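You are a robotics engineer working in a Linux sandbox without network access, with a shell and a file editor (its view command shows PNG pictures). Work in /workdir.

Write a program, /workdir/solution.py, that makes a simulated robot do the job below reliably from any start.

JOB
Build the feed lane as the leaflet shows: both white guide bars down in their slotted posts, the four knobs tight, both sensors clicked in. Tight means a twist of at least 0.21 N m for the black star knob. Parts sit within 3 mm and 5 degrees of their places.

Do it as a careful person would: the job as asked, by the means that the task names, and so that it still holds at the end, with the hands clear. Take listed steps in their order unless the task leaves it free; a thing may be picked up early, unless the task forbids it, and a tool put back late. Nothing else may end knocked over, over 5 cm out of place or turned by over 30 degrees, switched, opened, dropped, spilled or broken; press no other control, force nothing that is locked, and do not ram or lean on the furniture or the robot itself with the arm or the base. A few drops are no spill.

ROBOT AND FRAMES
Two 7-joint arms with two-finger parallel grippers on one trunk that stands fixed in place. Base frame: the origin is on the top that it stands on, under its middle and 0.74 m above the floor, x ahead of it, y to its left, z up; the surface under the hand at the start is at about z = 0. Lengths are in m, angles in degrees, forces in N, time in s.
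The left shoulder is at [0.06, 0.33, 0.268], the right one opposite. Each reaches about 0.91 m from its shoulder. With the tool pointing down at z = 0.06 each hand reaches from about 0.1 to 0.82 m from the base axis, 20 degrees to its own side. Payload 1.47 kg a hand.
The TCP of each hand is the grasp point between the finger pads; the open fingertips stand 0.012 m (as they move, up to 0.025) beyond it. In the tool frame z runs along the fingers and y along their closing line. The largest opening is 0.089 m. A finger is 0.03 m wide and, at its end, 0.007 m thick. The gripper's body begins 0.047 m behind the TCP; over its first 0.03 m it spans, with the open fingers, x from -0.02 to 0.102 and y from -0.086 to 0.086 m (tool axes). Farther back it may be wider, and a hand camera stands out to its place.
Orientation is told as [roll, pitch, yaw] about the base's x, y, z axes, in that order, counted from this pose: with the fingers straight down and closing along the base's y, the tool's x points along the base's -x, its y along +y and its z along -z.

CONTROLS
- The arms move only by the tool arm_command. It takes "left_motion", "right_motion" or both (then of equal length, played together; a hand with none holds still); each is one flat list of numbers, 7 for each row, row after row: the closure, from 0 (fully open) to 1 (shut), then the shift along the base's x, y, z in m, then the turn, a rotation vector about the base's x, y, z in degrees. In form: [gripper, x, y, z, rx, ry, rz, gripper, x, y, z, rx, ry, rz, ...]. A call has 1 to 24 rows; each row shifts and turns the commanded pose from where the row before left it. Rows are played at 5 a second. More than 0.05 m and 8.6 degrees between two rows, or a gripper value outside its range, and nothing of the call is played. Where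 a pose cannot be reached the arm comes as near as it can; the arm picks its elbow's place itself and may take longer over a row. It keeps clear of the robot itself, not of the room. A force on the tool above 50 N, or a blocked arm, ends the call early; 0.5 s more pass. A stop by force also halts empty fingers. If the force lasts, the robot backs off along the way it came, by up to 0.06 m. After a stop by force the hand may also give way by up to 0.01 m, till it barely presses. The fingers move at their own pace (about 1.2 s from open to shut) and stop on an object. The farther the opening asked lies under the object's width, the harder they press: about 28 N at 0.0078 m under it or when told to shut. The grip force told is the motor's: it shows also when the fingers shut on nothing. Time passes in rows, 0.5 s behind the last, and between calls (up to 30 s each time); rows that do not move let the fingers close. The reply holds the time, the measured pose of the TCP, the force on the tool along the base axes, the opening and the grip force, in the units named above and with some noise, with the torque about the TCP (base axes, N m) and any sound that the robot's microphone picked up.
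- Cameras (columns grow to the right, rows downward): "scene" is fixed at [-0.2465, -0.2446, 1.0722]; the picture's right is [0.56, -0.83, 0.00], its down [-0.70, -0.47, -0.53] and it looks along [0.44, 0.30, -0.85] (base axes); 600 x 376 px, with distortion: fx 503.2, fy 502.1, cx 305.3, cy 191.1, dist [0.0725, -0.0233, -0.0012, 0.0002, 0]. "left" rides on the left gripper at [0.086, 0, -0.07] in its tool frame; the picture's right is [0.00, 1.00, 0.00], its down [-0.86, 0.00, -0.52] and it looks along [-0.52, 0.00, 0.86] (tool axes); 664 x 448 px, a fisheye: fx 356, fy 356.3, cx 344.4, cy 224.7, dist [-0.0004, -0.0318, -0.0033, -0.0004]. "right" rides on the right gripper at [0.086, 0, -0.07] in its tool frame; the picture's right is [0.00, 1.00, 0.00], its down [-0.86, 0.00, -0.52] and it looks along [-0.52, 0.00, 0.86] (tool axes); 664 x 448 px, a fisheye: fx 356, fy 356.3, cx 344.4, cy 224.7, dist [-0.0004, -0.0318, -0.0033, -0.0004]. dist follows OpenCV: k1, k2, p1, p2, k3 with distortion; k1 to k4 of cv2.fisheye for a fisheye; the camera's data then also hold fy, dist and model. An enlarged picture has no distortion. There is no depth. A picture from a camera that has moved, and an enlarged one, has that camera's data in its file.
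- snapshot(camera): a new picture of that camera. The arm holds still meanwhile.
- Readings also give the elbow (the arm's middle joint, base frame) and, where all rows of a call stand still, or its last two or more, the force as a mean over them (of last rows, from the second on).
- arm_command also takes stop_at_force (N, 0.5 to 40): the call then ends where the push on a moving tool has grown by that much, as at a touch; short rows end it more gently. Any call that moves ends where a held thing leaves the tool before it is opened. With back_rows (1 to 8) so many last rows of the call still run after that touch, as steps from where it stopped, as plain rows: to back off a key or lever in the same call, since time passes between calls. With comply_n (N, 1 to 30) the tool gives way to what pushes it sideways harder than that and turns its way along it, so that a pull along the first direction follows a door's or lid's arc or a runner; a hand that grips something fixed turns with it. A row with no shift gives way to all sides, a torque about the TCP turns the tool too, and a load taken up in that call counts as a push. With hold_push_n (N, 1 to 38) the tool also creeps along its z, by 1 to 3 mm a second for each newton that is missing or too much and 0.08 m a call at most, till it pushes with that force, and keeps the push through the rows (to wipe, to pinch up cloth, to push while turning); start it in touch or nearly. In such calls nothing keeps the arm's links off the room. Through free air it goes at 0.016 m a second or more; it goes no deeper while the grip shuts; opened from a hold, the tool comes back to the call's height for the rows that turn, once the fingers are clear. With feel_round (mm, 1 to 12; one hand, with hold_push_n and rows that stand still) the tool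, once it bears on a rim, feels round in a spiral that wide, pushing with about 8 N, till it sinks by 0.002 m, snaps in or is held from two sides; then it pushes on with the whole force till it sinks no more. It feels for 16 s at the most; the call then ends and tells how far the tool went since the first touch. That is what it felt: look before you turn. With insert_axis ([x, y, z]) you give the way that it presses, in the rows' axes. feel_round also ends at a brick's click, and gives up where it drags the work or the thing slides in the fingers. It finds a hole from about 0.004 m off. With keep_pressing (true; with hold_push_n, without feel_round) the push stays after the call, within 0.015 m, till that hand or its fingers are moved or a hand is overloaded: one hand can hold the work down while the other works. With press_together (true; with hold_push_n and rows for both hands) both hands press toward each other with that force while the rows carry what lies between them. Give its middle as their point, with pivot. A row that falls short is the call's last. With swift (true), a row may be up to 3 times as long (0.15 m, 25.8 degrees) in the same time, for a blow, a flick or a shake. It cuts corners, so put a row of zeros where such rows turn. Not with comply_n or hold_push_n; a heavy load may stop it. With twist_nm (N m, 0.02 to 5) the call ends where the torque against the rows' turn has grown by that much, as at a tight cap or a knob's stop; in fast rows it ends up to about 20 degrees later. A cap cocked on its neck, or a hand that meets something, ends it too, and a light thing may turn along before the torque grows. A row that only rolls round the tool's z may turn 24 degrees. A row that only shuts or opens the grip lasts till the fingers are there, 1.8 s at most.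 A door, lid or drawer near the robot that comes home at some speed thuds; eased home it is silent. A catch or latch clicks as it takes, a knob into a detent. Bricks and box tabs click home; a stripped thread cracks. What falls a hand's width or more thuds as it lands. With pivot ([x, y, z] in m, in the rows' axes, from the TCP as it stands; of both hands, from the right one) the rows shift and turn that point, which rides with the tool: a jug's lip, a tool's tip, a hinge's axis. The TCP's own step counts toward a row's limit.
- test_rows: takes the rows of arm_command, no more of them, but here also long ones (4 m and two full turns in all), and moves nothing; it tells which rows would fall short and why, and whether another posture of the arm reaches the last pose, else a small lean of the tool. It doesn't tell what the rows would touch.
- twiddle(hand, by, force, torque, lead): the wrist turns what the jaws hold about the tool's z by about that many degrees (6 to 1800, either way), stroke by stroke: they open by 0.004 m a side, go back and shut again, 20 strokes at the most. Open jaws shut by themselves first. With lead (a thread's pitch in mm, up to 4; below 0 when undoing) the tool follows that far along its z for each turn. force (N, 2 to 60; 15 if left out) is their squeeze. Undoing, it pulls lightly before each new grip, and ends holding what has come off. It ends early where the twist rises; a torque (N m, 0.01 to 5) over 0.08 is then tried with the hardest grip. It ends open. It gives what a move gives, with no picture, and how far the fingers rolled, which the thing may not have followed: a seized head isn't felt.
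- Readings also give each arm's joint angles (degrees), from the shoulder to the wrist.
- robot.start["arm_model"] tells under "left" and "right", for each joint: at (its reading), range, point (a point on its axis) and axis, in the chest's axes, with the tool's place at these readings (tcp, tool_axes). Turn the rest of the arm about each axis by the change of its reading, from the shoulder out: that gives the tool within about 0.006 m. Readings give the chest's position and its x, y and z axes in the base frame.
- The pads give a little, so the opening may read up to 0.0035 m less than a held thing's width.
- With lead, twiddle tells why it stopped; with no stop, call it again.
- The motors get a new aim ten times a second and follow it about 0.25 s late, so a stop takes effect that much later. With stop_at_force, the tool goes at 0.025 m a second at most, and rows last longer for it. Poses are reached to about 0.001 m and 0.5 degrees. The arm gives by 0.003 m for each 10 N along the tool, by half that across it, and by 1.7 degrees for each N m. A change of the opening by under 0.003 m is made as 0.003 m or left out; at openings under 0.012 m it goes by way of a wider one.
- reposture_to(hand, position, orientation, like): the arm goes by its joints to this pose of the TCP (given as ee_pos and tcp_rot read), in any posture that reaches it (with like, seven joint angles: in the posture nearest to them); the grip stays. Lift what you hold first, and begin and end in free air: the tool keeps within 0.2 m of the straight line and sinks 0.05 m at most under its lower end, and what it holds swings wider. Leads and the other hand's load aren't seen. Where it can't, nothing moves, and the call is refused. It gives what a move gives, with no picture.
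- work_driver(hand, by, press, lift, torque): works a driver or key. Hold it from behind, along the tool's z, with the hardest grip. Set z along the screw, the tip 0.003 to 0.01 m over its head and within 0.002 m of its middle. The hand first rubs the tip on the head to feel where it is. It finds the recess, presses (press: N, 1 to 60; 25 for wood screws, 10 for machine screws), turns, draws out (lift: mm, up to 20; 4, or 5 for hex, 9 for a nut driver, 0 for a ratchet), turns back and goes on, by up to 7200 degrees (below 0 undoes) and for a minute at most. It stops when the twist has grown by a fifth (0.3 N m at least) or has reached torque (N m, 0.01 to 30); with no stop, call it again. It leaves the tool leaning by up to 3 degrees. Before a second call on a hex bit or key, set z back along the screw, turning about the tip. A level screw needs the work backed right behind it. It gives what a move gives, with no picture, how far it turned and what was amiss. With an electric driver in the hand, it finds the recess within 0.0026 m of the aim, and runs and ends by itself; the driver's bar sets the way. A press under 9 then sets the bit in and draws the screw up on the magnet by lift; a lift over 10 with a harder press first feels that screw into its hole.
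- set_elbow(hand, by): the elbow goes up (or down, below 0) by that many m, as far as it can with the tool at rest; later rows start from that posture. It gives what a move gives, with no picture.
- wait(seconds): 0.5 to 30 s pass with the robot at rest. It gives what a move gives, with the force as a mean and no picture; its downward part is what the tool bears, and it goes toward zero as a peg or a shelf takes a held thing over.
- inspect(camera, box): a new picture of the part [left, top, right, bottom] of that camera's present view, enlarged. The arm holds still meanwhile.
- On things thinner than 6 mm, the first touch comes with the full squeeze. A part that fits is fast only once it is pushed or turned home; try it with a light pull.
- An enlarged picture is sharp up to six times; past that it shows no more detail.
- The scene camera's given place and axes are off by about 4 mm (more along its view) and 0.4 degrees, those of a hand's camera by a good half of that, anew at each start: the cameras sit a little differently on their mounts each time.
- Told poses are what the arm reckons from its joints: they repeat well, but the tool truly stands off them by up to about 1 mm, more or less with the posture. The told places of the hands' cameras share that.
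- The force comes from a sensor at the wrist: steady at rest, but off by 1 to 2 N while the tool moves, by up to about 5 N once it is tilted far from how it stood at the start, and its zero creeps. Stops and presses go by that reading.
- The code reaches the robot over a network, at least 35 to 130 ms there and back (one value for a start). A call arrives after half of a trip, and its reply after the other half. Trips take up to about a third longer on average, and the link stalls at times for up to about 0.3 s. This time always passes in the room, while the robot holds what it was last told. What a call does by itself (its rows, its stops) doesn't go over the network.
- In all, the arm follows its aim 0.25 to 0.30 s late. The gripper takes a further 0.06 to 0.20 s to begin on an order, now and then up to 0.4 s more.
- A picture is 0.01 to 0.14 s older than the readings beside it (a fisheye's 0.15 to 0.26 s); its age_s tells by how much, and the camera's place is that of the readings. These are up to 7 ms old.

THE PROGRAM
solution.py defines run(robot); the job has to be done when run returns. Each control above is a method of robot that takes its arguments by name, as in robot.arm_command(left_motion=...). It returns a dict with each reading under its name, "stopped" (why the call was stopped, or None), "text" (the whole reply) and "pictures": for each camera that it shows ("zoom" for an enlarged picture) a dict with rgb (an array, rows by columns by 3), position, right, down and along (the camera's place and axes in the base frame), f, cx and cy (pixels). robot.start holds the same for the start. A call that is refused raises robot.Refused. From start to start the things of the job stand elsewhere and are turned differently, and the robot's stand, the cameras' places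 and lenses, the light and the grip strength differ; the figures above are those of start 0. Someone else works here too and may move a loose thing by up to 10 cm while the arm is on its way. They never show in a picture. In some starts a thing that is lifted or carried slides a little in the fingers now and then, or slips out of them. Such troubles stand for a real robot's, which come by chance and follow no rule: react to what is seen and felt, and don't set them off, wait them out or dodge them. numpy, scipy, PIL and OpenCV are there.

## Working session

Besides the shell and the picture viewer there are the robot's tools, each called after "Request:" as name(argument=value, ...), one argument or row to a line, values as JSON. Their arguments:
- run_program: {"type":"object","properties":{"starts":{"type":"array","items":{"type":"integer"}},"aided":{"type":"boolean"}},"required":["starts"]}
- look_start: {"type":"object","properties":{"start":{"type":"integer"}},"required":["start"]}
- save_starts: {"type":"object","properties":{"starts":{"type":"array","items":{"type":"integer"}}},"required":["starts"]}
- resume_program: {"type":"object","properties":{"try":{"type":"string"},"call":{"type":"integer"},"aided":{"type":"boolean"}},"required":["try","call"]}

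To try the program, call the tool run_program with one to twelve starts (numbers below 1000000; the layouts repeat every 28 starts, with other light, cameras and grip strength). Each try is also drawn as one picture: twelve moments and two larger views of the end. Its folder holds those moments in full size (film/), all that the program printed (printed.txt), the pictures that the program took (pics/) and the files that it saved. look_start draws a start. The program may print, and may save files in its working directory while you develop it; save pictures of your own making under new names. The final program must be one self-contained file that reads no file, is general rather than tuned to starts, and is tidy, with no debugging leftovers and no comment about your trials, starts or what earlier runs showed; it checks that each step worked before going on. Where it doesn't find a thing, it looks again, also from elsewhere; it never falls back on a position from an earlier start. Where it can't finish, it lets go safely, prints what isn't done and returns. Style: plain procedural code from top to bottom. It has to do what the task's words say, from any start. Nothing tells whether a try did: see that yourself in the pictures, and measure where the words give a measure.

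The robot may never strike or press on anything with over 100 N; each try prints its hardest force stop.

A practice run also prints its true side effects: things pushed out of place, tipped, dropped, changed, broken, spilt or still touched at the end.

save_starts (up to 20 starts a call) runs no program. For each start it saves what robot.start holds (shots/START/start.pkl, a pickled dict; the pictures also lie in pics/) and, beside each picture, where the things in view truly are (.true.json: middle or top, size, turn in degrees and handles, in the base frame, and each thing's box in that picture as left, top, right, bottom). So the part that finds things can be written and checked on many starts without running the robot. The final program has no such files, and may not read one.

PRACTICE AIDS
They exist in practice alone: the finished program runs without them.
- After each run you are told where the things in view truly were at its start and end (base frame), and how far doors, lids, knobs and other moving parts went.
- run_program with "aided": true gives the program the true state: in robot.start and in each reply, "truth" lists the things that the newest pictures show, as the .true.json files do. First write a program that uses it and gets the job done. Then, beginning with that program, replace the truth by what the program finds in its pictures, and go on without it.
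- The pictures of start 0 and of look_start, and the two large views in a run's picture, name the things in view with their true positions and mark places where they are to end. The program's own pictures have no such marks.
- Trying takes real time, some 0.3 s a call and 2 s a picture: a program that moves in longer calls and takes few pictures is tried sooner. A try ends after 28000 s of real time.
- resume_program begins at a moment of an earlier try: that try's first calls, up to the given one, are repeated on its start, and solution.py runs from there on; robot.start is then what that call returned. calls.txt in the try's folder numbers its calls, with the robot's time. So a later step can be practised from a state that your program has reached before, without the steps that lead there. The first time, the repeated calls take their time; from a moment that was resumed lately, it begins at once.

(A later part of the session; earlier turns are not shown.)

```bash
cd /workdir; cat src/d_models.py src/e_see.py
```

```text
# ------------------------------------------------------------------ the things' shapes

def rectangle(x, y, half_x, half_y):
    return np.array([(-1, -1), (1, -1), (1, 1), (-1, 1)]) * (half_x, half_y) + (x, y)


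def circle(x, y, radius, lobes=0.0):
    angles = np.linspace(0, 2 * np.pi, 36, endpoint=False)
    return (radius + lobes * np.cos(6 * angles))[:, None] * np.c_[np.cos(angles), np.sin(angles)] + (x, y)


def edge(a, b):
    """Samples along an edge: place, step to the next sample, and a normal that stays zero
    for an edge which is seen from every side."""
    count = int(norm(np.subtract(b, a)) / 0.00203) + 1
    step = np.subtract(b, a) / count
    return np.c_[a + (np.arange(count)[:, None] + 0.5) * step, np.tile(step, (count, 1)), np.zeros((count, 3))]


def rim(outline, z):
    return np.vstack([edge((*a, z), (*b, z)) for a, b in zip(outline, np.roll(outline, -1, axis=0))])


def uprights(outline, low, high):
    return np.vstack([edge((*corner, low), (*corner, high)) for corner in outline])


def flanks(x, y, radius, low, high):
    """The two lines that outline a cylinder; they are moved out to its sides for each view."""
    lines = [edge((x, y, low), (x, y, high)) for _ in range(2)]
    lines[0][:, 6], lines[1][:, 6] = radius, -radius
    return np.vstack(lines)


def prism(outline, low, high):
    """A convex solid as planes (normal, offset), slightly shrunk so as not to hide its own edges."""
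    normals = unit((np.roll(outline, -1, axis=0) - outline) @ [[0, -1], [1, 0]])
    planes = np.c_[normals, np.zeros(len(outline)), (normals * outline).sum(axis=1)]
    return np.vstack([planes, (0, 0, 1, high), (0, 0, -1, -low)]) - (0, 0, 0, 0.0001)


def cuboid(half):
    outline = rectangle(0, 0, *half[:2])
    return [rim(outline, half[2]), rim(outline, -half[2]), uprights(outline, -half[2], half[2])], \
           [prism(outline, -half[2], half[2])]


def shape(half, colour, edges, solids, rests=((0, 0, 0),)):
    edges = np.vstack(edges)
    return SimpleNamespace(half=np.array(half), colour=colour, edges=edges, solids=solids, rests=rests,
                           span=norm(edges[:, :3], axis=1).max() + 0.015)


PLATE_TOP, POCKET_FLOOR, STUD_TOP = 0.016, 0.012, 0.145
CORNERS = rectangle(0, 0, 1, 1)
STUDS = CORNERS * (0.052, 0.166)


def plate_shape():
    outlines = [rectangle(*c, 0.0178, 0.0208) for c in CORNERS * (0.052, 0.159)]
    outlines += [rectangle(x, 0, 0.0098, 0.1208) for x in (-0.02, 0.02)]
    outlines += [rectangle(0, -0.165, 0.0278, 0.0118), rectangle(0, 0, 0.0819, 0.1999)]
    edges = [rim(o, PLATE_TOP) for o in outlines] + [rim(circle(*c, 0.0047), 0.0189) for c in CORNERS * (0.073, 0.191)]
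    for c in STUDS:
        edges += [rim(circle(*c, 0.003), STUD_TOP), flanks(*c, 0.004, 0.127, STUD_TOP - 0.001)]
    return shape((0.082, 0.2, PLATE_TOP), "dark", edges, [prism(circle(*c, 0.0039)[::3], 0, STUD_TOP - 0.001) for c in STUDS])


def post_shape(side=0.0132, back=0.0075):
    outline = np.array([(-0.02, -0.017), (0.02, -0.017), (0.02, -side), (back, -side), (back, side), (0.02, side),
                        (0.02, 0.017), (-0.02, 0.017)])
    edges = [rim(o, z) for o in (outline, circle(-0.007, 0, 0.0048)) for z in (-0.0525, 0.0525)]
    walls = [rectangle((back - 0.02) / 2, 0, (back + 0.02) / 2, 0.017)]
    walls += [rectangle(0, s * (0.017 + side) / 2, 0.02, (0.017 - side) / 2) for s in (-1, 1)]
    return shape((0.02, 0.017, 0.0525), "light", edges + [uprights(outline, -0.0525, 0.0525)],
                 [prism(o, -0.0525, 0.0525) for o in walls])


def knob_shape():
    edges = [rim(circle(0, 0, 0.01385, 0.0008), 0.012), rim(circle(0, 0, 0.005)[::6], 0.012)]
    edges += [rim(circle(0, 0, 0.0157, 0.0008), z) for z in (0.0098, 0.0015)]
    return shape((0.0165, 0.015, 0.012), "dark", edges,
                 [prism(circle(0, 0, 0.0164)[::6], 0.0015, 0.0098), prism(circle(0, 0, 0.0146)[::6], -0.012, 0.012)])


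def sensor_shape():
    steps = ((0.009, -0.0262, -0.003), (0.013, -0.003, 0.002), (0.0105, 0.002, 0.0262))
    edges = [e for r, low, high in steps[1:]        # the stem mirrors its surroundings and shows no true edges
             for e in (rim(circle(0, 0, r), low), rim(circle(0, 0, r), high), flanks(0, 0, r, low, high))]
    return shape((0.013, 0.013, 0.027), "orange", edges, [prism(circle(0, 0, r)[::2], low, high) for r, low, high in steps],
                 rests=((0, 0, 0), (0, 90, 0)))


def box_shape(half, colour, holes=(), rests=((0, 0, 0),)):
    """A box, with holes (x, y, radius) that go through it from the top."""
    edges, solids = cuboid(half)
    return shape(half, colour, edges + [rim(circle(*h), z) for h in holes for z in (-half[2], half[2])], solids, rests)


PLATE = plate_shape()
LEAFLET = box_shape((0.07, 0.222, 0.158), None)
FINGER = box_shape((0.017, 0.007, 0.031), None)
SHAPES = {"plate": PLATE, "post": post_shape(), "knob": knob_shape(), "sensor": sensor_shape(),
          "strip": box_shape((0.12, 0.009, 0.008), "green"), "block": box_shape((0.0108, 0.0268, 0.0273), "red"),
          "bar": box_shape((0.1495, 0.0108, 0.049), "light"),
          "bridge": box_shape((0.022, 0.07, 0.006), "blue", [(0, -0.052, 0.0048), (0, 0.052, 0.0048), (0, 0, 0.0096)]),
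          "holder": box_shape((0.046, 0.019, 0.0145), "grey", [(-0.025, 0, 0.01), (0.025, 0, 0.01)])}


# ------------------------------------------------------------------ pictures

def camera_pose(data):
    T = np.eye(4)
    T[:3] = np.array([data["right"], data["down"], data["along"], data["position"]], float).T
    return T


def read_picture(hand, data):
    """A hand camera's picture, with the camera's corrected pose and what of the robot is in the way."""
    gap = finger_gap(hand)
    return SimpleNamespace(
        hand=hand, rgb=np.asarray(data["rgb"], np.float32), pose=camera_pose(data) @ cell.mount[hand], tool=tcp(hand),
        f=np.array([data["f"], data.get("fy", data["f"])]), middle=np.array([data["cx"], data["cy"]]),
        fisheye=data.get("dist"), spheres=np.vstack([cell.mast] + [present_spheres(h, False)[0] for h in HANDS]),
        fingers=[(FINGER, tcp(hand) @ pose((0, side * (gap / 2 + 0.006), tip_reach(gap) - 0.029))) for side in (-1, 1)],
        slopes=None, colours=None)


def snapshot(hand):
    return read_picture(hand, cell.robot.snapshot(camera=hand)["pictures"][hand])


def lens_at(hand, tool):
    """The hand's camera as it would stand with the tool at that pose."""
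    lens = cell.lens[hand]
    return SimpleNamespace(**{**vars(lens), "pose": tool @ inv(lens.tool) @ lens.pose})


def enlargement(hand, points):
    """An enlarged picture that covers the points."""
    height, width = cell.lens[hand].rgb.shape[:2]
    pixels = np.clip(project(lens_at(hand, tcp(hand)), points), 0, (width, height))
    size = np.clip(np.ptp(pixels, axis=0).max() + 20, 120, height)
    corner = np.clip((pixels.min(axis=0) + pixels.max(axis=0) - size) / 2, 0, (width - size, height - size))
    box = [int(v) for v in (*corner, *(corner + size))]
    return read_picture(hand, cell.robot.inspect(camera=hand, box=box)["pictures"]["zoom"])


def project(picture, points):
    local = (np.asarray(points) - picture.pose[:3, 3]) @ picture.pose[:3, :3]
    if picture.fisheye is None:
        return local[..., :2] / np.maximum(local[..., 2:], 1e-3) * picture.f + picture.middle
    off = norm(local[..., :2], axis=-1, keepdims=True) + 1e-12
    angle = np.arctan2(off, local[..., 2:])
    bent = np.where(angle < 1.2, angle * np.polyval([*picture.fisheye[::-1], 1], angle ** 2), 9)
    return local[..., :2] / off * bent * picture.f + picture.middle


def sample(image, pixels):
    """The image at pixels (rows x columns x 2); zero outside it."""
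    return cv2.remap(image, np.clip(pixels, -9, 9999).astype(np.float32), None, cv2.INTER_LINEAR)


def behind_solid(points, eye, planes):
    """Which points a convex solid hides from the eye."""
    here, there = points @ planes[:, :3].T - planes[:, 3], planes[:, :3] @ eye - planes[:, 3]
    crossing = here / np.where(here == there, 1e-12, here - there)
    enter = np.where(here > 0, np.where(there > 0, 9, crossing), 0).max(axis=1)
    return enter < np.where((here <= 0) & (there > 0), crossing, 1).min(axis=1)


def behind_spheres(points, eye, spheres):
    spheres = spheres[norm(spheres[:, :3] - eye, axis=1) > spheres[:, 3] + 0.014]
    rays, toward = points - eye, spheres[:, :3] - eye
    along = np.clip(unit(rays) @ toward.T, 0, norm(rays, axis=1, keepdims=True))
    return ((toward ** 2).sum(axis=1) - 2 * along * (unit(rays) @ toward.T) + along ** 2 < spheres[:, 3] ** 2).any(axis=1)


def hidden(points, eye, things):
    """Which points the things, each a (shape, pose), hide from the eye."""
    mask = np.zeros(len(points), bool)
    for form, T in things:
        near = norm(np.cross(unit(points - eye), T[:3, 3] - eye), axis=1) < form.span
        for planes in form.solids if near.any() else ():
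            mask[near] |= behind_solid(carry(inv(T), points[near]), carry(inv(T), eye), planes)
    return mask


def visible_edges(picture, form, T, things):
    """Places and steps, in the shape's frame, of the edge samples that the picture can show."""
    eye = picture.pose[:3, 3]
    points, steps, radii = form.edges[:, :3], form.edges[:, 3:6], form.edges[:, 6:7]
    points = points + radii * unit(np.cross(steps, carry(inv(T), eye) - points))
    pixels = project(picture, carry(T, points))
    keep = ((pixels > 4) & (pixels < np.array(picture.rgb.shape[1::-1]) - 5)).all(axis=1)
    placed = carry(T, points[keep])
    keep[keep] = ~(behind_spheres(placed, eye, picture.spheres) |
                   hidden(placed, eye, [(form, T), *things, *picture.fingers]))
    return points[keep], steps[keep]


def edge_candidates(picture, pixels, normals, reach):
    """Offsets (pixels) and strengths of the clearest brightness or colour steps across each sample."""
    if picture.slopes is None:
        smooth = cv2.GaussianBlur(picture.rgb, (0, 0), 1.0)
        picture.slopes = [cv2.Sobel(smooth, -1, *d, scale=1 / 8) for d in ((1, 0), (0, 1))] + [smooth.mean(axis=2)]
    offsets = np.arange(-reach, reach + 1.0)
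    gx, gy, level = (sample(image, pixels[:, None] + offsets[:, None] * normals[:, None]) for image in picture.slopes)
    nx, ny = normals[:, None, None, 0], normals[:, None, None, 1]
    across, along = norm(gx * nx + gy * ny, axis=2), norm(gy * nx - gx * ny, axis=2)
    before, here, after = across[:, :-2], across[:, 1:-1], across[:, 2:]
    contrast = (np.maximum(across - along - 0.5, 0) / (level + 25))[:, 1:-1] * (here > before) * (here >= after)
    where = offsets[1:-1] + np.clip((before - after) / np.minimum(2 * (before - 2 * here + after), -1e-6), -1, 1)
    best = np.argsort(-contrast, axis=1)[:, :4]
    contrast = np.take_along_axis(contrast, best, axis=1)
    return np.take_along_axis(where, best, axis=1), contrast / (contrast + 0.03)


def measure(form, pictures, place, values, spread, reach, things):
    """For each visible edge sample: how it moves with the values, where steps lie near it (both
    in m), their strengths, the sample's weight and the size of a pixel there."""
    rows = []
    for picture in pictures:
        T = place(values)
        points, steps = visible_edges(picture, form, T, things)
        if not len(points):
            continue
        pixels = project(picture, carry(T, points))
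        tangents = project(picture, carry(T, points + steps)) - pixels
        normals = unit(tangents) @ [[0, 1], [-1, 0]]
        grain = norm(carry(T, points) - picture.pose[:3, 3], axis=1) / picture.f[0]
        moves = [((project(picture, carry(place(values + d), points)) - pixels) * normals).sum(axis=1)
                 for d in 0.01 * np.diag(spread)]
        where, strength = edge_candidates(picture, pixels, normals, int(min(reach / np.median(grain), 70)) + 4)
        rows.append((100 * np.transpose(moves) * grain[:, None], where * grain[:, None], strength,
                     np.minimum(norm(tangents, axis=1) / 5, 1), grain))
    return [np.concatenate(column) for column in zip(*rows)]


def fit_edges(form, pictures, place, spread, reach, things=(), starts=24):
    """Fits values, expected near zero within `spread`, so that the shape at place(values)
    lies on the edges in the pictures. Also tells what share of its visible edges is borne out
    (edges that alone fix a value count more) and how doubtful each value remains."""
    spread = np.array(spread, float)
    values, support = np.zeros(len(spread)), 0.0
    for reach, starts in ((reach, starts), (reach / 4, 1), (0.0005, 1)):
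        seen = measure(form, pictures, place, values, spread, reach, things)
        if not seen or seen[3].sum() < 4:
            return values, 0.0, spread
        moves, where, strength, weight, grain = seen
        finest = np.maximum(0.7 * grain, 0.00015)
        trust = weight * min(0.3, 60 / weight.sum())
        guesses = cell.rng.normal(size=(starts, len(spread))) * (np.arange(starts) > 0)[:, None]
        for width in np.geomspace(reach / 4, 0.0001, 10):
            width = np.maximum(width, finest)
            misses = where - (guesses @ moves.T)[..., None]
            match = strength * np.exp(-0.5 * (misses / width[:, None]) ** 2)
            share = match / (match.sum(axis=2, keepdims=True) + 0.25) * (trust / width ** 2)[:, None]
            stiffness = (moves.T * share.sum(axis=2)[:, None]) @ moves + np.eye(len(spread))
            pull = (share * misses).sum(axis=2) @ moves - guesses - values / spread
            guesses = guesses + np.linalg.solve(stiffness, pull[..., None])[..., 0]
        full = (moves.T * trust / finest ** 2) @ moves + np.eye(len(spread))
        leverage = weight * ((moves @ inv(full)) * moves).sum(axis=1) / finest ** 2
        supports = match.max(axis=2) @ (weight / weight.sum() + leverage / leverage.sum()) / 2
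        best = np.argmax(supports - 0.002 * ((guesses + values / spread) ** 2).sum(axis=1))
        values, support = values + guesses[best] * spread, supports[best]
    return values, support, spread * np.sqrt(np.diag(inv(stiffness[best])))
```

```bash
cd /workdir; cat src/f_find.py src/g_parts.py
```

```text
# ------------------------------------------------------------------ finding things

BOX_CORNERS = np.array([(x, y, z) for z in (-1, 1) for x, y in CORNERS])
TOP_VIEW = 520      # pixels across a picture that is redrawn as seen straight down, 45 degrees to each side


def to_top_view(eye, points):
    rays = np.asarray(points) - eye
    return (rays[..., :2] / np.maximum(-rays[..., 2:], 0.005) + 1) * TOP_VIEW / 2


def paint(mask, pixels, value):
    cv2.fillConvexPoly(mask, cv2.convexHull(np.round(16 * np.clip(pixels, -9999, 9999)).astype(np.int32)), value, shift=4)


def colour_maps(picture):
    """The picture redrawn as seen straight down: where each colour is, judged against the brown
    of the bench, and where the robot leaves the view free."""
    eye = picture.pose[:3, 3]
    slopes = np.arange(TOP_VIEW) * 2 / TOP_VIEW - 1
    ground = eye + eye[2] * np.dstack([*np.meshgrid(slopes, slopes), np.full((TOP_VIEW, TOP_VIEW), -1)])
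    pixels = project(picture, ground)
    free = (sample(np.ones(picture.rgb.shape[:2], np.float32), pixels) > 0.99).astype(np.uint8)
    for *middle, radius in picture.spheres:
        if norm(middle - eye) > radius + 0.014 and middle[2] < eye[2] - radius:
            paint(free, to_top_view(eye, middle + 1.1 * radius * BALL), 0)
    for form, T in picture.fingers:
        paint(free, to_top_view(eye, carry(T, BOX_CORNERS * form.half)), 0)
    free &= ((ground[..., :2] > cell.bench[0] - 0.03) & (ground[..., :2] < cell.bench[1] + 0.02)).all(axis=2)
    red, green, blue = np.log(sample(cv2.GaussianBlur(picture.rgb, (0, 0), 0.6), pixels) + 4).transpose(2, 0, 1)
    tones = np.dstack([red - blue, green - (red + blue) / 2, (red + green + blue) / 3])
    brown = tones[(free > 0) & (np.abs(tones[..., 0] - 0.5) < 0.4) & (np.abs(tones[..., 1]) < 0.15)]
    if len(brown) < 2000:
        return {}, free
    brown = brown[brown[:, 0] > np.percentile(brown[:, 0], 80) - 0.14]
    warm, green, light = (tones - np.median(brown, axis=0)).transpose(2, 0, 1)
    grey = (warm > -0.8) & (warm < -0.15) & (np.abs(green) < 0.2)
    return {"green": (green > 0.3) & (warm < 0.2), "blue": (warm < -0.9) & (green < 0.3), "red": (warm > 0.5) & (green < -0.3),
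            "orange": (warm > 0.75) & (green > -0.3), "grey": grey, "dark": grey & (light < 0.3),
            "light": (warm > -0.8) & (np.abs(green) < 0.2) & (light > 0) & (warm < -0.15 + 0.2 * np.maximum(light - 0.4, 0))}, free


BALL = unit(np.vstack([BOX_CORNERS, np.eye(3), -np.eye(3)]).astype(float))


def outline_points(kind, T):
    """Points that span a thing, and points that span the piece of it which is sure to show its colour."""
    if kind == "sensor":
        cap = [(*p, z) for p in circle(0, 0, 0.0105)[::3] for z in (0.002, 0.027)]
        return carry(T, cap + [(*p, -0.027) for p in circle(0, 0, 0.0105)[::3]]), carry(T, cap)
    if kind == "knob":
        points = carry(T, [(*p, z) for p in circle(0, 0, 0.0155)[::3] for z in (0, 0.011)])
        return points, points
    corners = carry(T, BOX_CORNERS * SHAPES[kind].half)
    corners[:, 2] = np.maximum(corners[:, 2], 0)
    return corners, corners[np.argsort(corners[:, 2])[4:]] if kind in ("post", "bar") else corners


def match_outline(kind, T, eye, evidence, window):
    """Slides a thing's outline, as seen at pose T, over a window of the evidence (1 for its colour,
    -1 for another, 0 for unknown); gives the best score and pose."""
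    whole, sure = (to_top_view(eye, p) for p in outline_points(kind, T))
    corner = np.floor(whole.min(axis=0)) - 5
    masks = np.zeros((2, *(np.ceil(whole.max(axis=0)) + 6 - corner).astype(int)[::-1]), np.uint8)
    paint(masks[0], whole - corner, 1)
    paint(masks[1], sure - corner, 1)
    ring = cv2.dilate(masks[0], np.ones((9, 9), np.uint8)) - masks[0]
    template = (masks[1] / max(masks[1].sum(), 1) - ring / ring.sum()).astype(np.float32) / 2
    size = tuple(int(v) for v in np.array(template.shape[::-1]) + 2 * window)
    patch = cv2.warpAffine(evidence, np.c_[np.eye(2), window - corner], size)
    _, score, _, at = cv2.minMaxLoc(cv2.matchTemplate(patch, template, cv2.TM_CCORR))
    return score, nudged(T, (*((np.array(at) - window) * 2 / TOP_VIEW * (eye[2] - outline_points(kind, T)[1][:, 2].mean())), 0))


def suggestions(picture, kind, things):
    """For each patch of the right colour that no known thing explains: poses worth a closer test."""
    if picture.colours is None:
        picture.colours = colour_maps(picture)
    form, eye, (colours, free) = SHAPES[kind], picture.pose[:3, 3], picture.colours
    if not colours:
        return
    free, bare = free.copy(), free.copy()
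    for known, T in things:
        outline = to_top_view(eye, np.maximum(carry(T, BOX_CORNERS * (known.half + 0.002)), (-9, -9, 0)))
        paint(bare, outline, 0)
        if form.colour in ("dark", "grey") or known.colour not in ("dark", "grey"):
            paint(free, outline, 0)
    evidence = np.where(colours[form.colour], free, -1.0 * free).astype(np.float32)
    count, _, boxes, middles = cv2.connectedComponentsWithStats(
        cv2.morphologyEx((evidence > 0).astype(np.uint8), cv2.MORPH_OPEN, np.ones((3, 3), np.uint8)))
    for box, middle in zip(boxes[1:], middles[1:]):
        found = []
        for rest in form.rests:
            lying = pose(turn=rest)
            lying[2, 3] = np.abs(lying[2, :3]) @ form.half if kind != "plate" else 0
            sure = outline_points(kind, lying)[1]
            spot = eye + (eye[2] - sure[:, 2].mean()) * np.array([*(middle * 2 / TOP_VIEW - 1), -1])
            area = cv2.contourArea(cv2.convexHull(to_top_view(eye, sure - sure.mean(axis=0) + spot).astype(np.float32)))
            if box[4] < 0.3 * area:
                continue
            span, sectors, step = YAW_SEARCH.get(kind, (180, 1, 4))
            window = int(min(max(box[2:4]) / 3 + 6, 60))
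            for sector in np.arange(0, span, step).reshape(sectors, -1):
                tries = []
                for yaw in sector:
                    T = flat(yaw=yaw) @ lying
                    T = nudged(T, spot - outline_points(kind, T)[1].mean(axis=0))
                    tries.append(match_outline(kind, T, eye, evidence, window))
                score, T = match_outline(kind, max(tries, key=lambda t: t[0])[1], eye, evidence, 6)
                if kind == "sensor":
                    stem = to_top_view(eye, carry(T, STEM))[None]
                    score += 0.3 * sample(np.where(colours["grey"] | colours["light"], bare, -0.5 * bare), stem).mean()
                found.append((score, T))
        found = [(score, T) for score, T in found if score > 0.45]
        if found:
            yield found


STEM = np.array([(0, y, z) for y in np.linspace(-0.006, 0.006, 5) for z in np.linspace(-0.025, -0.006, 8)])
YAW_SEARCH = {"post": (360, 4, 10), "sensor": (360, 24, 15), "knob": (60, 1, 60), "block": (180, 1, 6)}


def refit(form, T, pictures, things, spread=(0.003, 0.003, 0.0005, 0.2, 0.2, 3), starts=24, frame=None):
    """The pose near T at which the shape fits the pictures best. The spread of the shifts and turns
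    counts along the axes of `frame`; if there is none, along the base's axes through T."""
    frame = pose(T[:3, 3]) if frame is None else frame
    reach = 2.5 * (max(spread[:3]) + np.radians(max(spread[3:])) * min(form.span, 0.05) / 2)
    local = inv(frame) @ T
    values, support, doubt = fit_edges(form, pictures, lambda v: frame @ pose(v[:3], v[3:]) @ local,
                                       spread, reach, things, starts)
    return SimpleNamespace(pose=frame @ pose(values[:3], values[3:]) @ local, support=support, doubt=doubt)


def aim_camera(hand, point, distance, yaws, slants=(0, 15, 30)):
    """Brings the hand's camera to where it sees the point from above; tells whether it could."""
    outward = unit((point - cell.arms[hand].points[0]) * (1, 1, 0))
    side = np.cross((0, 0, 1), outward) * (1 if norm((point - cell.arms[hand].points[0])[:2]) < 0.4 else -1)
    around = point + 0.03 * BOX_CORNERS[:4]
    for slant in slants:
        for yaw in yaws:
            T = pose(point, slant * side) @ flat(yaw=yaw) @ DOWN @ pose((0.2 * distance - 0.086, 0, 0.07 - distance))
            way = plan_moves(hand, [T], present_gripper(hand), travel_boxes(), hand_room=0.02)
            if way is None:
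                continue
            middles, radii, owner = body_spheres(hand, way[:1], HOUSING)
            body = np.vstack([np.c_[middles[0], radii][owner < 7], other_spheres(hand, movable=True)])
            if not behind_spheres(around, lens_at(hand, T).pose[:3, 3], body).any():
                go_to(hand, way, beads(point, T[:3, 3], 0.07))
                play(hand, still(hand))
                return True
    return False


def yaws_near(yaw):
    return yaw + np.array([0, 40, -40, 80, -80, 130, -130, 180])


def present_yaw(hand):
    return np.degrees(np.arctan2(*-tcp(hand)[1::-1, 0]))


def hands_by_nearness(point):
    return sorted(HANDS, key=lambda hand: norm(point - cell.arms[hand].points[0]))


def view_from_above(point, distance):
    for hand in hands_by_nearness(point):
        if aim_camera(hand, point, distance, yaws_near(present_yaw(hand))):
            return snapshot(hand)
    return None


def box(low, high):
    return pose(np.add(low, high) / 2), np.subtract(high, low) / 2


def find_plate():
    """Finds the base plate, and from it the bench, the walls and the leaflet's stand."""
    for x, y in ((0.27, 0.0), (0.3, 0.15), (0.3, -0.15), (0.2, 0.0), (0.35, 0.3), (0.35, -0.3)):
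        picture = view_from_above(np.array([x, y, 0]), 0.5)
        for found in suggestions(picture, "plate", []) if picture else ():
            fit = refit(PLATE, max(found, key=lambda f: f[0])[1], [picture], [], (0.004, 0.004, 0.002, 0.3, 0.3, 2), 60)
            if fit.support > 0.25:
                set_plate(fit.pose)
                return
    raise Trouble("the base plate was not found")


def set_plate(T):
    x, y = T[:2, 3]
    cell.plate = flat(x, y, 0, np.degrees(np.arctan(T[1, 0] / T[0, 0])))
    cell.bench = np.array([(x - 0.37, y - 0.65), (x + 0.43, y + 0.65)])
    cell.wall_x, cell.wall_y = x + 0.445, y - 0.695
    cell.leaflet = pose((x + 0.227, y, 0), (0, 29.5, 0)) @ pose((0.07, 0, 0.158))
    cell.fixed = [(cell.leaflet, LEAFLET.half), (raised(cell.plate, PLATE_TOP / 2), PLATE.half * (1, 1, 0.5))]
    cell.fixed += [(cell.plate @ pose((*c, STUD_TOP / 2)), np.array([0.004, 0.004, STUD_TOP / 2])) for c in STUDS]


def solve_mount(pictures):
    """How the camera truly sits on its mount, and where the plate is, from pictures of the plate
    that were taken with the hand turned different ways."""
    def expected(values, picture):
        return picture.pose @ inv(pose(values[:3], values[3:6])) @ inv(picture.pose) @ \
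            nudged(cell.plate, (*values[6:8], 0), (0, 0, values[8]))

    def misfit(values):
        errors = [values[:3] / 0.003, values[3:6] / 0.25]
        for picture, T in fits:
            below, E = picture.pose[:3, 3] * (1, 1, 0), expected(values, picture)
            errors += [(carry(E @ inv(T), below) - below) / 0.0003, turn_between(T, E) / 0.06]
        return np.concatenate(errors)

    values = np.zeros(9)
    for spread, tries in ((0.003, 80), (0.001, 30)):
        fits = [refit(PLATE, expected(values, p), [p], [], [spread] * 3 + [100 * spread] * 3, tries) for p in pictures]
        fits = [(p, fit.pose) for p, fit in zip(pictures, fits) if fit.support > max(0.4, 0.8 * max(f.support for f in fits))]
        values = least_squares(misfit, values, loss="soft_l1", x_scale=[0.001] * 3 + [0.1] * 3 + [0.001, 0.001, 0.1]).x
    return pose(values[:3], values[3:6]), nudged(cell.plate, (*values[6:8], 0), (0, 0, values[8])), len(fits)


# ------------------------------------------------------------------ keeping track of the parts

COUNTS = {"bar": 2, "strip": 2, "bridge": 2, "block": 1, "holder": 1, "post": 4, "sensor": 2, "knob": 4}
# The least colour score and edge support at which a thing counts as seen.
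BELIEF = {"bar": (0.55, 0.55), "strip": (0.6, 0.55), "bridge": (0.5, 0.5), "block": (0.5, 0.45),
          "holder": (0.5, 0.55), "post": (0.5, 0.38), "sensor": (0.65, 0.1), "knob": (0.72, 0.25)}
LAYER = 0.16        # nothing on the bench but the leaflet is higher


def held_by(part):
    return next((hand for hand in HANDS if cell.held[hand] is part), None)


def place_of(part):
    return tcp(held_by(part)) @ part.grip if held_by(part) else part.pose


def known_things(*without):
    return [(PLATE, cell.plate), (LEAFLET, cell.leaflet)] + \
        [(SHAPES[part.kind], place_of(part)) for part in cell.parts if not any(part is w for w in without)]


def obstacles(without=None):
    return cell.fixed + [(part.pose, SHAPES[part.kind].half) for part in cell.parts
                         if part is not without and not held_by(part)]


def travel_boxes():
    return [cell.fixed[0], box((-0.3, -2, 0), (1, 2, LAYER))]


def filling(kind):
    """Spheres that fill a thing, in its own frame."""
    half = SHAPES[kind].half
    radius = half.min()
    steps = [np.linspace(radius - h, h - radius, int(np.ceil((h - radius) / radius)) + 1) for h in half]
    points = np.stack(np.meshgrid(*steps), axis=-1).reshape(-1, 3)
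    return np.c_[points, np.full(len(points), radius)]


def load_spheres(kind, grip):
    spheres = filling(kind)
    return np.c_[carry(grip, spheres[:, :3]), spheres[:, 3]]


def present_gripper(hand):
    part = cell.held[hand]
    return hand_spheres(finger_gap(hand), load_spheres(part.kind, part.grip) if part else None)


def room_for(kind, T, boxes):
    """The gap between a thing at pose T and the nearest of the boxes."""
    spheres = filling(kind)
    return (box_gaps(carry(T, spheres[:, :3]), boxes) - spheres[:, 3]).min()


def loose(kind=None):
    return [part for part in cell.parts if part.seat is None and not held_by(part) and kind in (None, part.kind)]


def forget(part):
    cell.parts = [p for p in cell.parts if p is not part]


def share_in_view(picture, part):
    """How much of what faces the camera the picture shows of a part."""
    form = SHAPES[part.kind]
    facing = ~hidden(carry(part.pose, form.edges[:, :3]), picture.pose[:3, 3], [(form, part.pose)]) | (form.edges[:, 6] != 0)
    return len(visible_edges(picture, form, part.pose, known_things(part))[0]) / facing.sum()


def rest_spread(kind, slack):
    """How far a resting thing's pose may be from the expected one."""
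    return slack, slack, 0.0005, 0.2, 0.2, 1 + 30 * slack / SHAPES[kind].span


def candidates(picture, kind, closer=None):
    """The things of one kind that the picture shows and that are not known yet."""
    form, things = SHAPES[kind], known_things()
    slack = 0.002 + 0.003 * picture.pose[2, 3]
    for found in suggestions(picture, kind, things):
        best, fits = max(score for score, _ in found), []
        for score, T in found:
            if score > max(best - 0.3 if kind == "sensor" else best - 0.2, BELIEF[kind][0]):
                fit = refit(form, seated_in_holder(kind, T, picture), [closer or picture], things, rest_spread(kind, slack), 12)
                fit.score = score
                boxes = [(p.pose, SHAPES[p.kind].half) for p in loose() if (kind, p.kind) != ("sensor", "holder")]
                if fit.support > BELIEF[kind][1] and max(fit.doubt[:2]) < 0.0012 and \
                        room_for(kind, fit.pose, boxes + cell.fixed) > -0.004:
                    fits.append(fit)
        if fits:
            yield max(fits, key=lambda fit: fit.support + 0.5 * fit.score)


def seated_in_holder(kind, T, picture):
    """A sensor that stands in the holder is higher than on the bench, so nearer to the camera."""
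    for holder in loose("holder") if kind == "sensor" and T[2, 2] > 0.9 else ():
        if room_for(kind, T, [(holder.pose, SHAPES["holder"].half)]) < -0.013:
            toward = picture.pose[:3, 3] - carry(T, (0, 0, 0.02))
            return nudged(T, toward / toward[2] * 0.005)
    return T


def notice(picture, closer=None):
    """Checks the loose things that the picture should show, and adds those that are new."""
    for part in loose():
        distance = norm(part.pose[:3, 3] - picture.pose[:3, 3])
        if part.sure and distance < 0.55 and share_in_view(picture, part) > 0.7:
            fit = refit(SHAPES[part.kind], part.pose, [picture], known_things(part), rest_spread(part.kind, 0.002), 8)
            if fit.support < 0.6 * BELIEF[part.kind][1] + 0.05:
                log("gone", part.kind, part.pose[:3, 3], fit.support)  # dbg
                forget(part)
    for kind in COUNTS:
        for fit in candidates(picture, kind):
            log("new", kind, fit.pose[:3, 3], fit.score, fit.support)  # dbg
            cell.parts.append(SimpleNamespace(kind=kind, pose=fit.pose, seat=None, sure=kind != "sensor"))


def make_sure(part):
    """Looks straight down on a sensor, whose way of lying a far view does not tell."""
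    cap = carry(part.pose, (0, 0, 0.012))
    picture = view_from_above(cap, 0.3)
    forget(part)
    if picture:
        closer = enlargement(picture.hand, cap + 0.05 * BOX_CORNERS[:4] * (1, 1, 0))
        for fit in candidates(picture, part.kind, closer):
            if norm(carry(fit.pose, (0, 0, 0.012)) - cap) < 0.05:
                log("sure", fit.pose[:3, 3], fit.pose[:3, 2], fit.score, fit.support)  # dbg
                cell.parts.append(SimpleNamespace(kind=part.kind, pose=fit.pose, seat=None, sure=True))
        notice(picture)


def missing():
    return [kind for kind, count in COUNTS.items() if sum(part.kind == kind for part in cell.parts) < count]


def survey(wanted):
    """Looks over the bench, then again from other places, until all things of the wanted kinds are known."""
    first = [(0.18, 0.15), (0.25, 0.42), (0.05, 0.42), (-0.12, 0.42), (-0.12, 0.15),
             (-0.12, -0.15), (0.18, -0.15), (0.25, -0.42), (0.05, -0.42), (-0.12, -0.42)]
    further = [(x, side * y) for side in (1, -1) for y in (0.0, 0.28, 0.55) for x in (0.3, 0.12, -0.03, -0.2)]
    for x, y, distance in [(*p, 0.48) for p in first] + [(*p, 0.34) for p in further]:
        for part in loose():
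            if not part.sure and part.kind in wanted and not set(missing()) & set(wanted):
                make_sure(part)
        if not set(missing()) & set(wanted):
            return
        picture = view_from_above(carry(cell.plate, (x, y, 0)), distance)
        if picture:
            notice(picture)


def calibrate():
    """Finds how each hand's camera sits on its mount by looking at the plate from several sides."""
    for hand, side in zip(HANDS, (1, -1)):
        pictures = []
        for y, yaw in ((0.13, -70), (0.13, 70), (0.0, 0), (-0.13, 0)):
            point = carry(cell.plate, (0, side * y, PLATE_TOP))
            if aim_camera(hand, point, 0.33, yaws_near(yaw)[:5]):
                around = np.vstack([BOX_CORNERS[:4] * (0.085, 0.08, 0), BOX_CORNERS[4:] * (0.055, 0.04, 0.13)])
                pictures.append(enlargement(hand, point + around))
        cell.mount[hand], plate, used = solve_mount(pictures)
        log("mount", hand, cell.mount[hand][:3, 3] * 1000, plate[:3, 3], used)  # dbg
        if used < 2:
            raise Trouble(f"the {hand} camera could not be calibrated")
        set_plate(plate)
```

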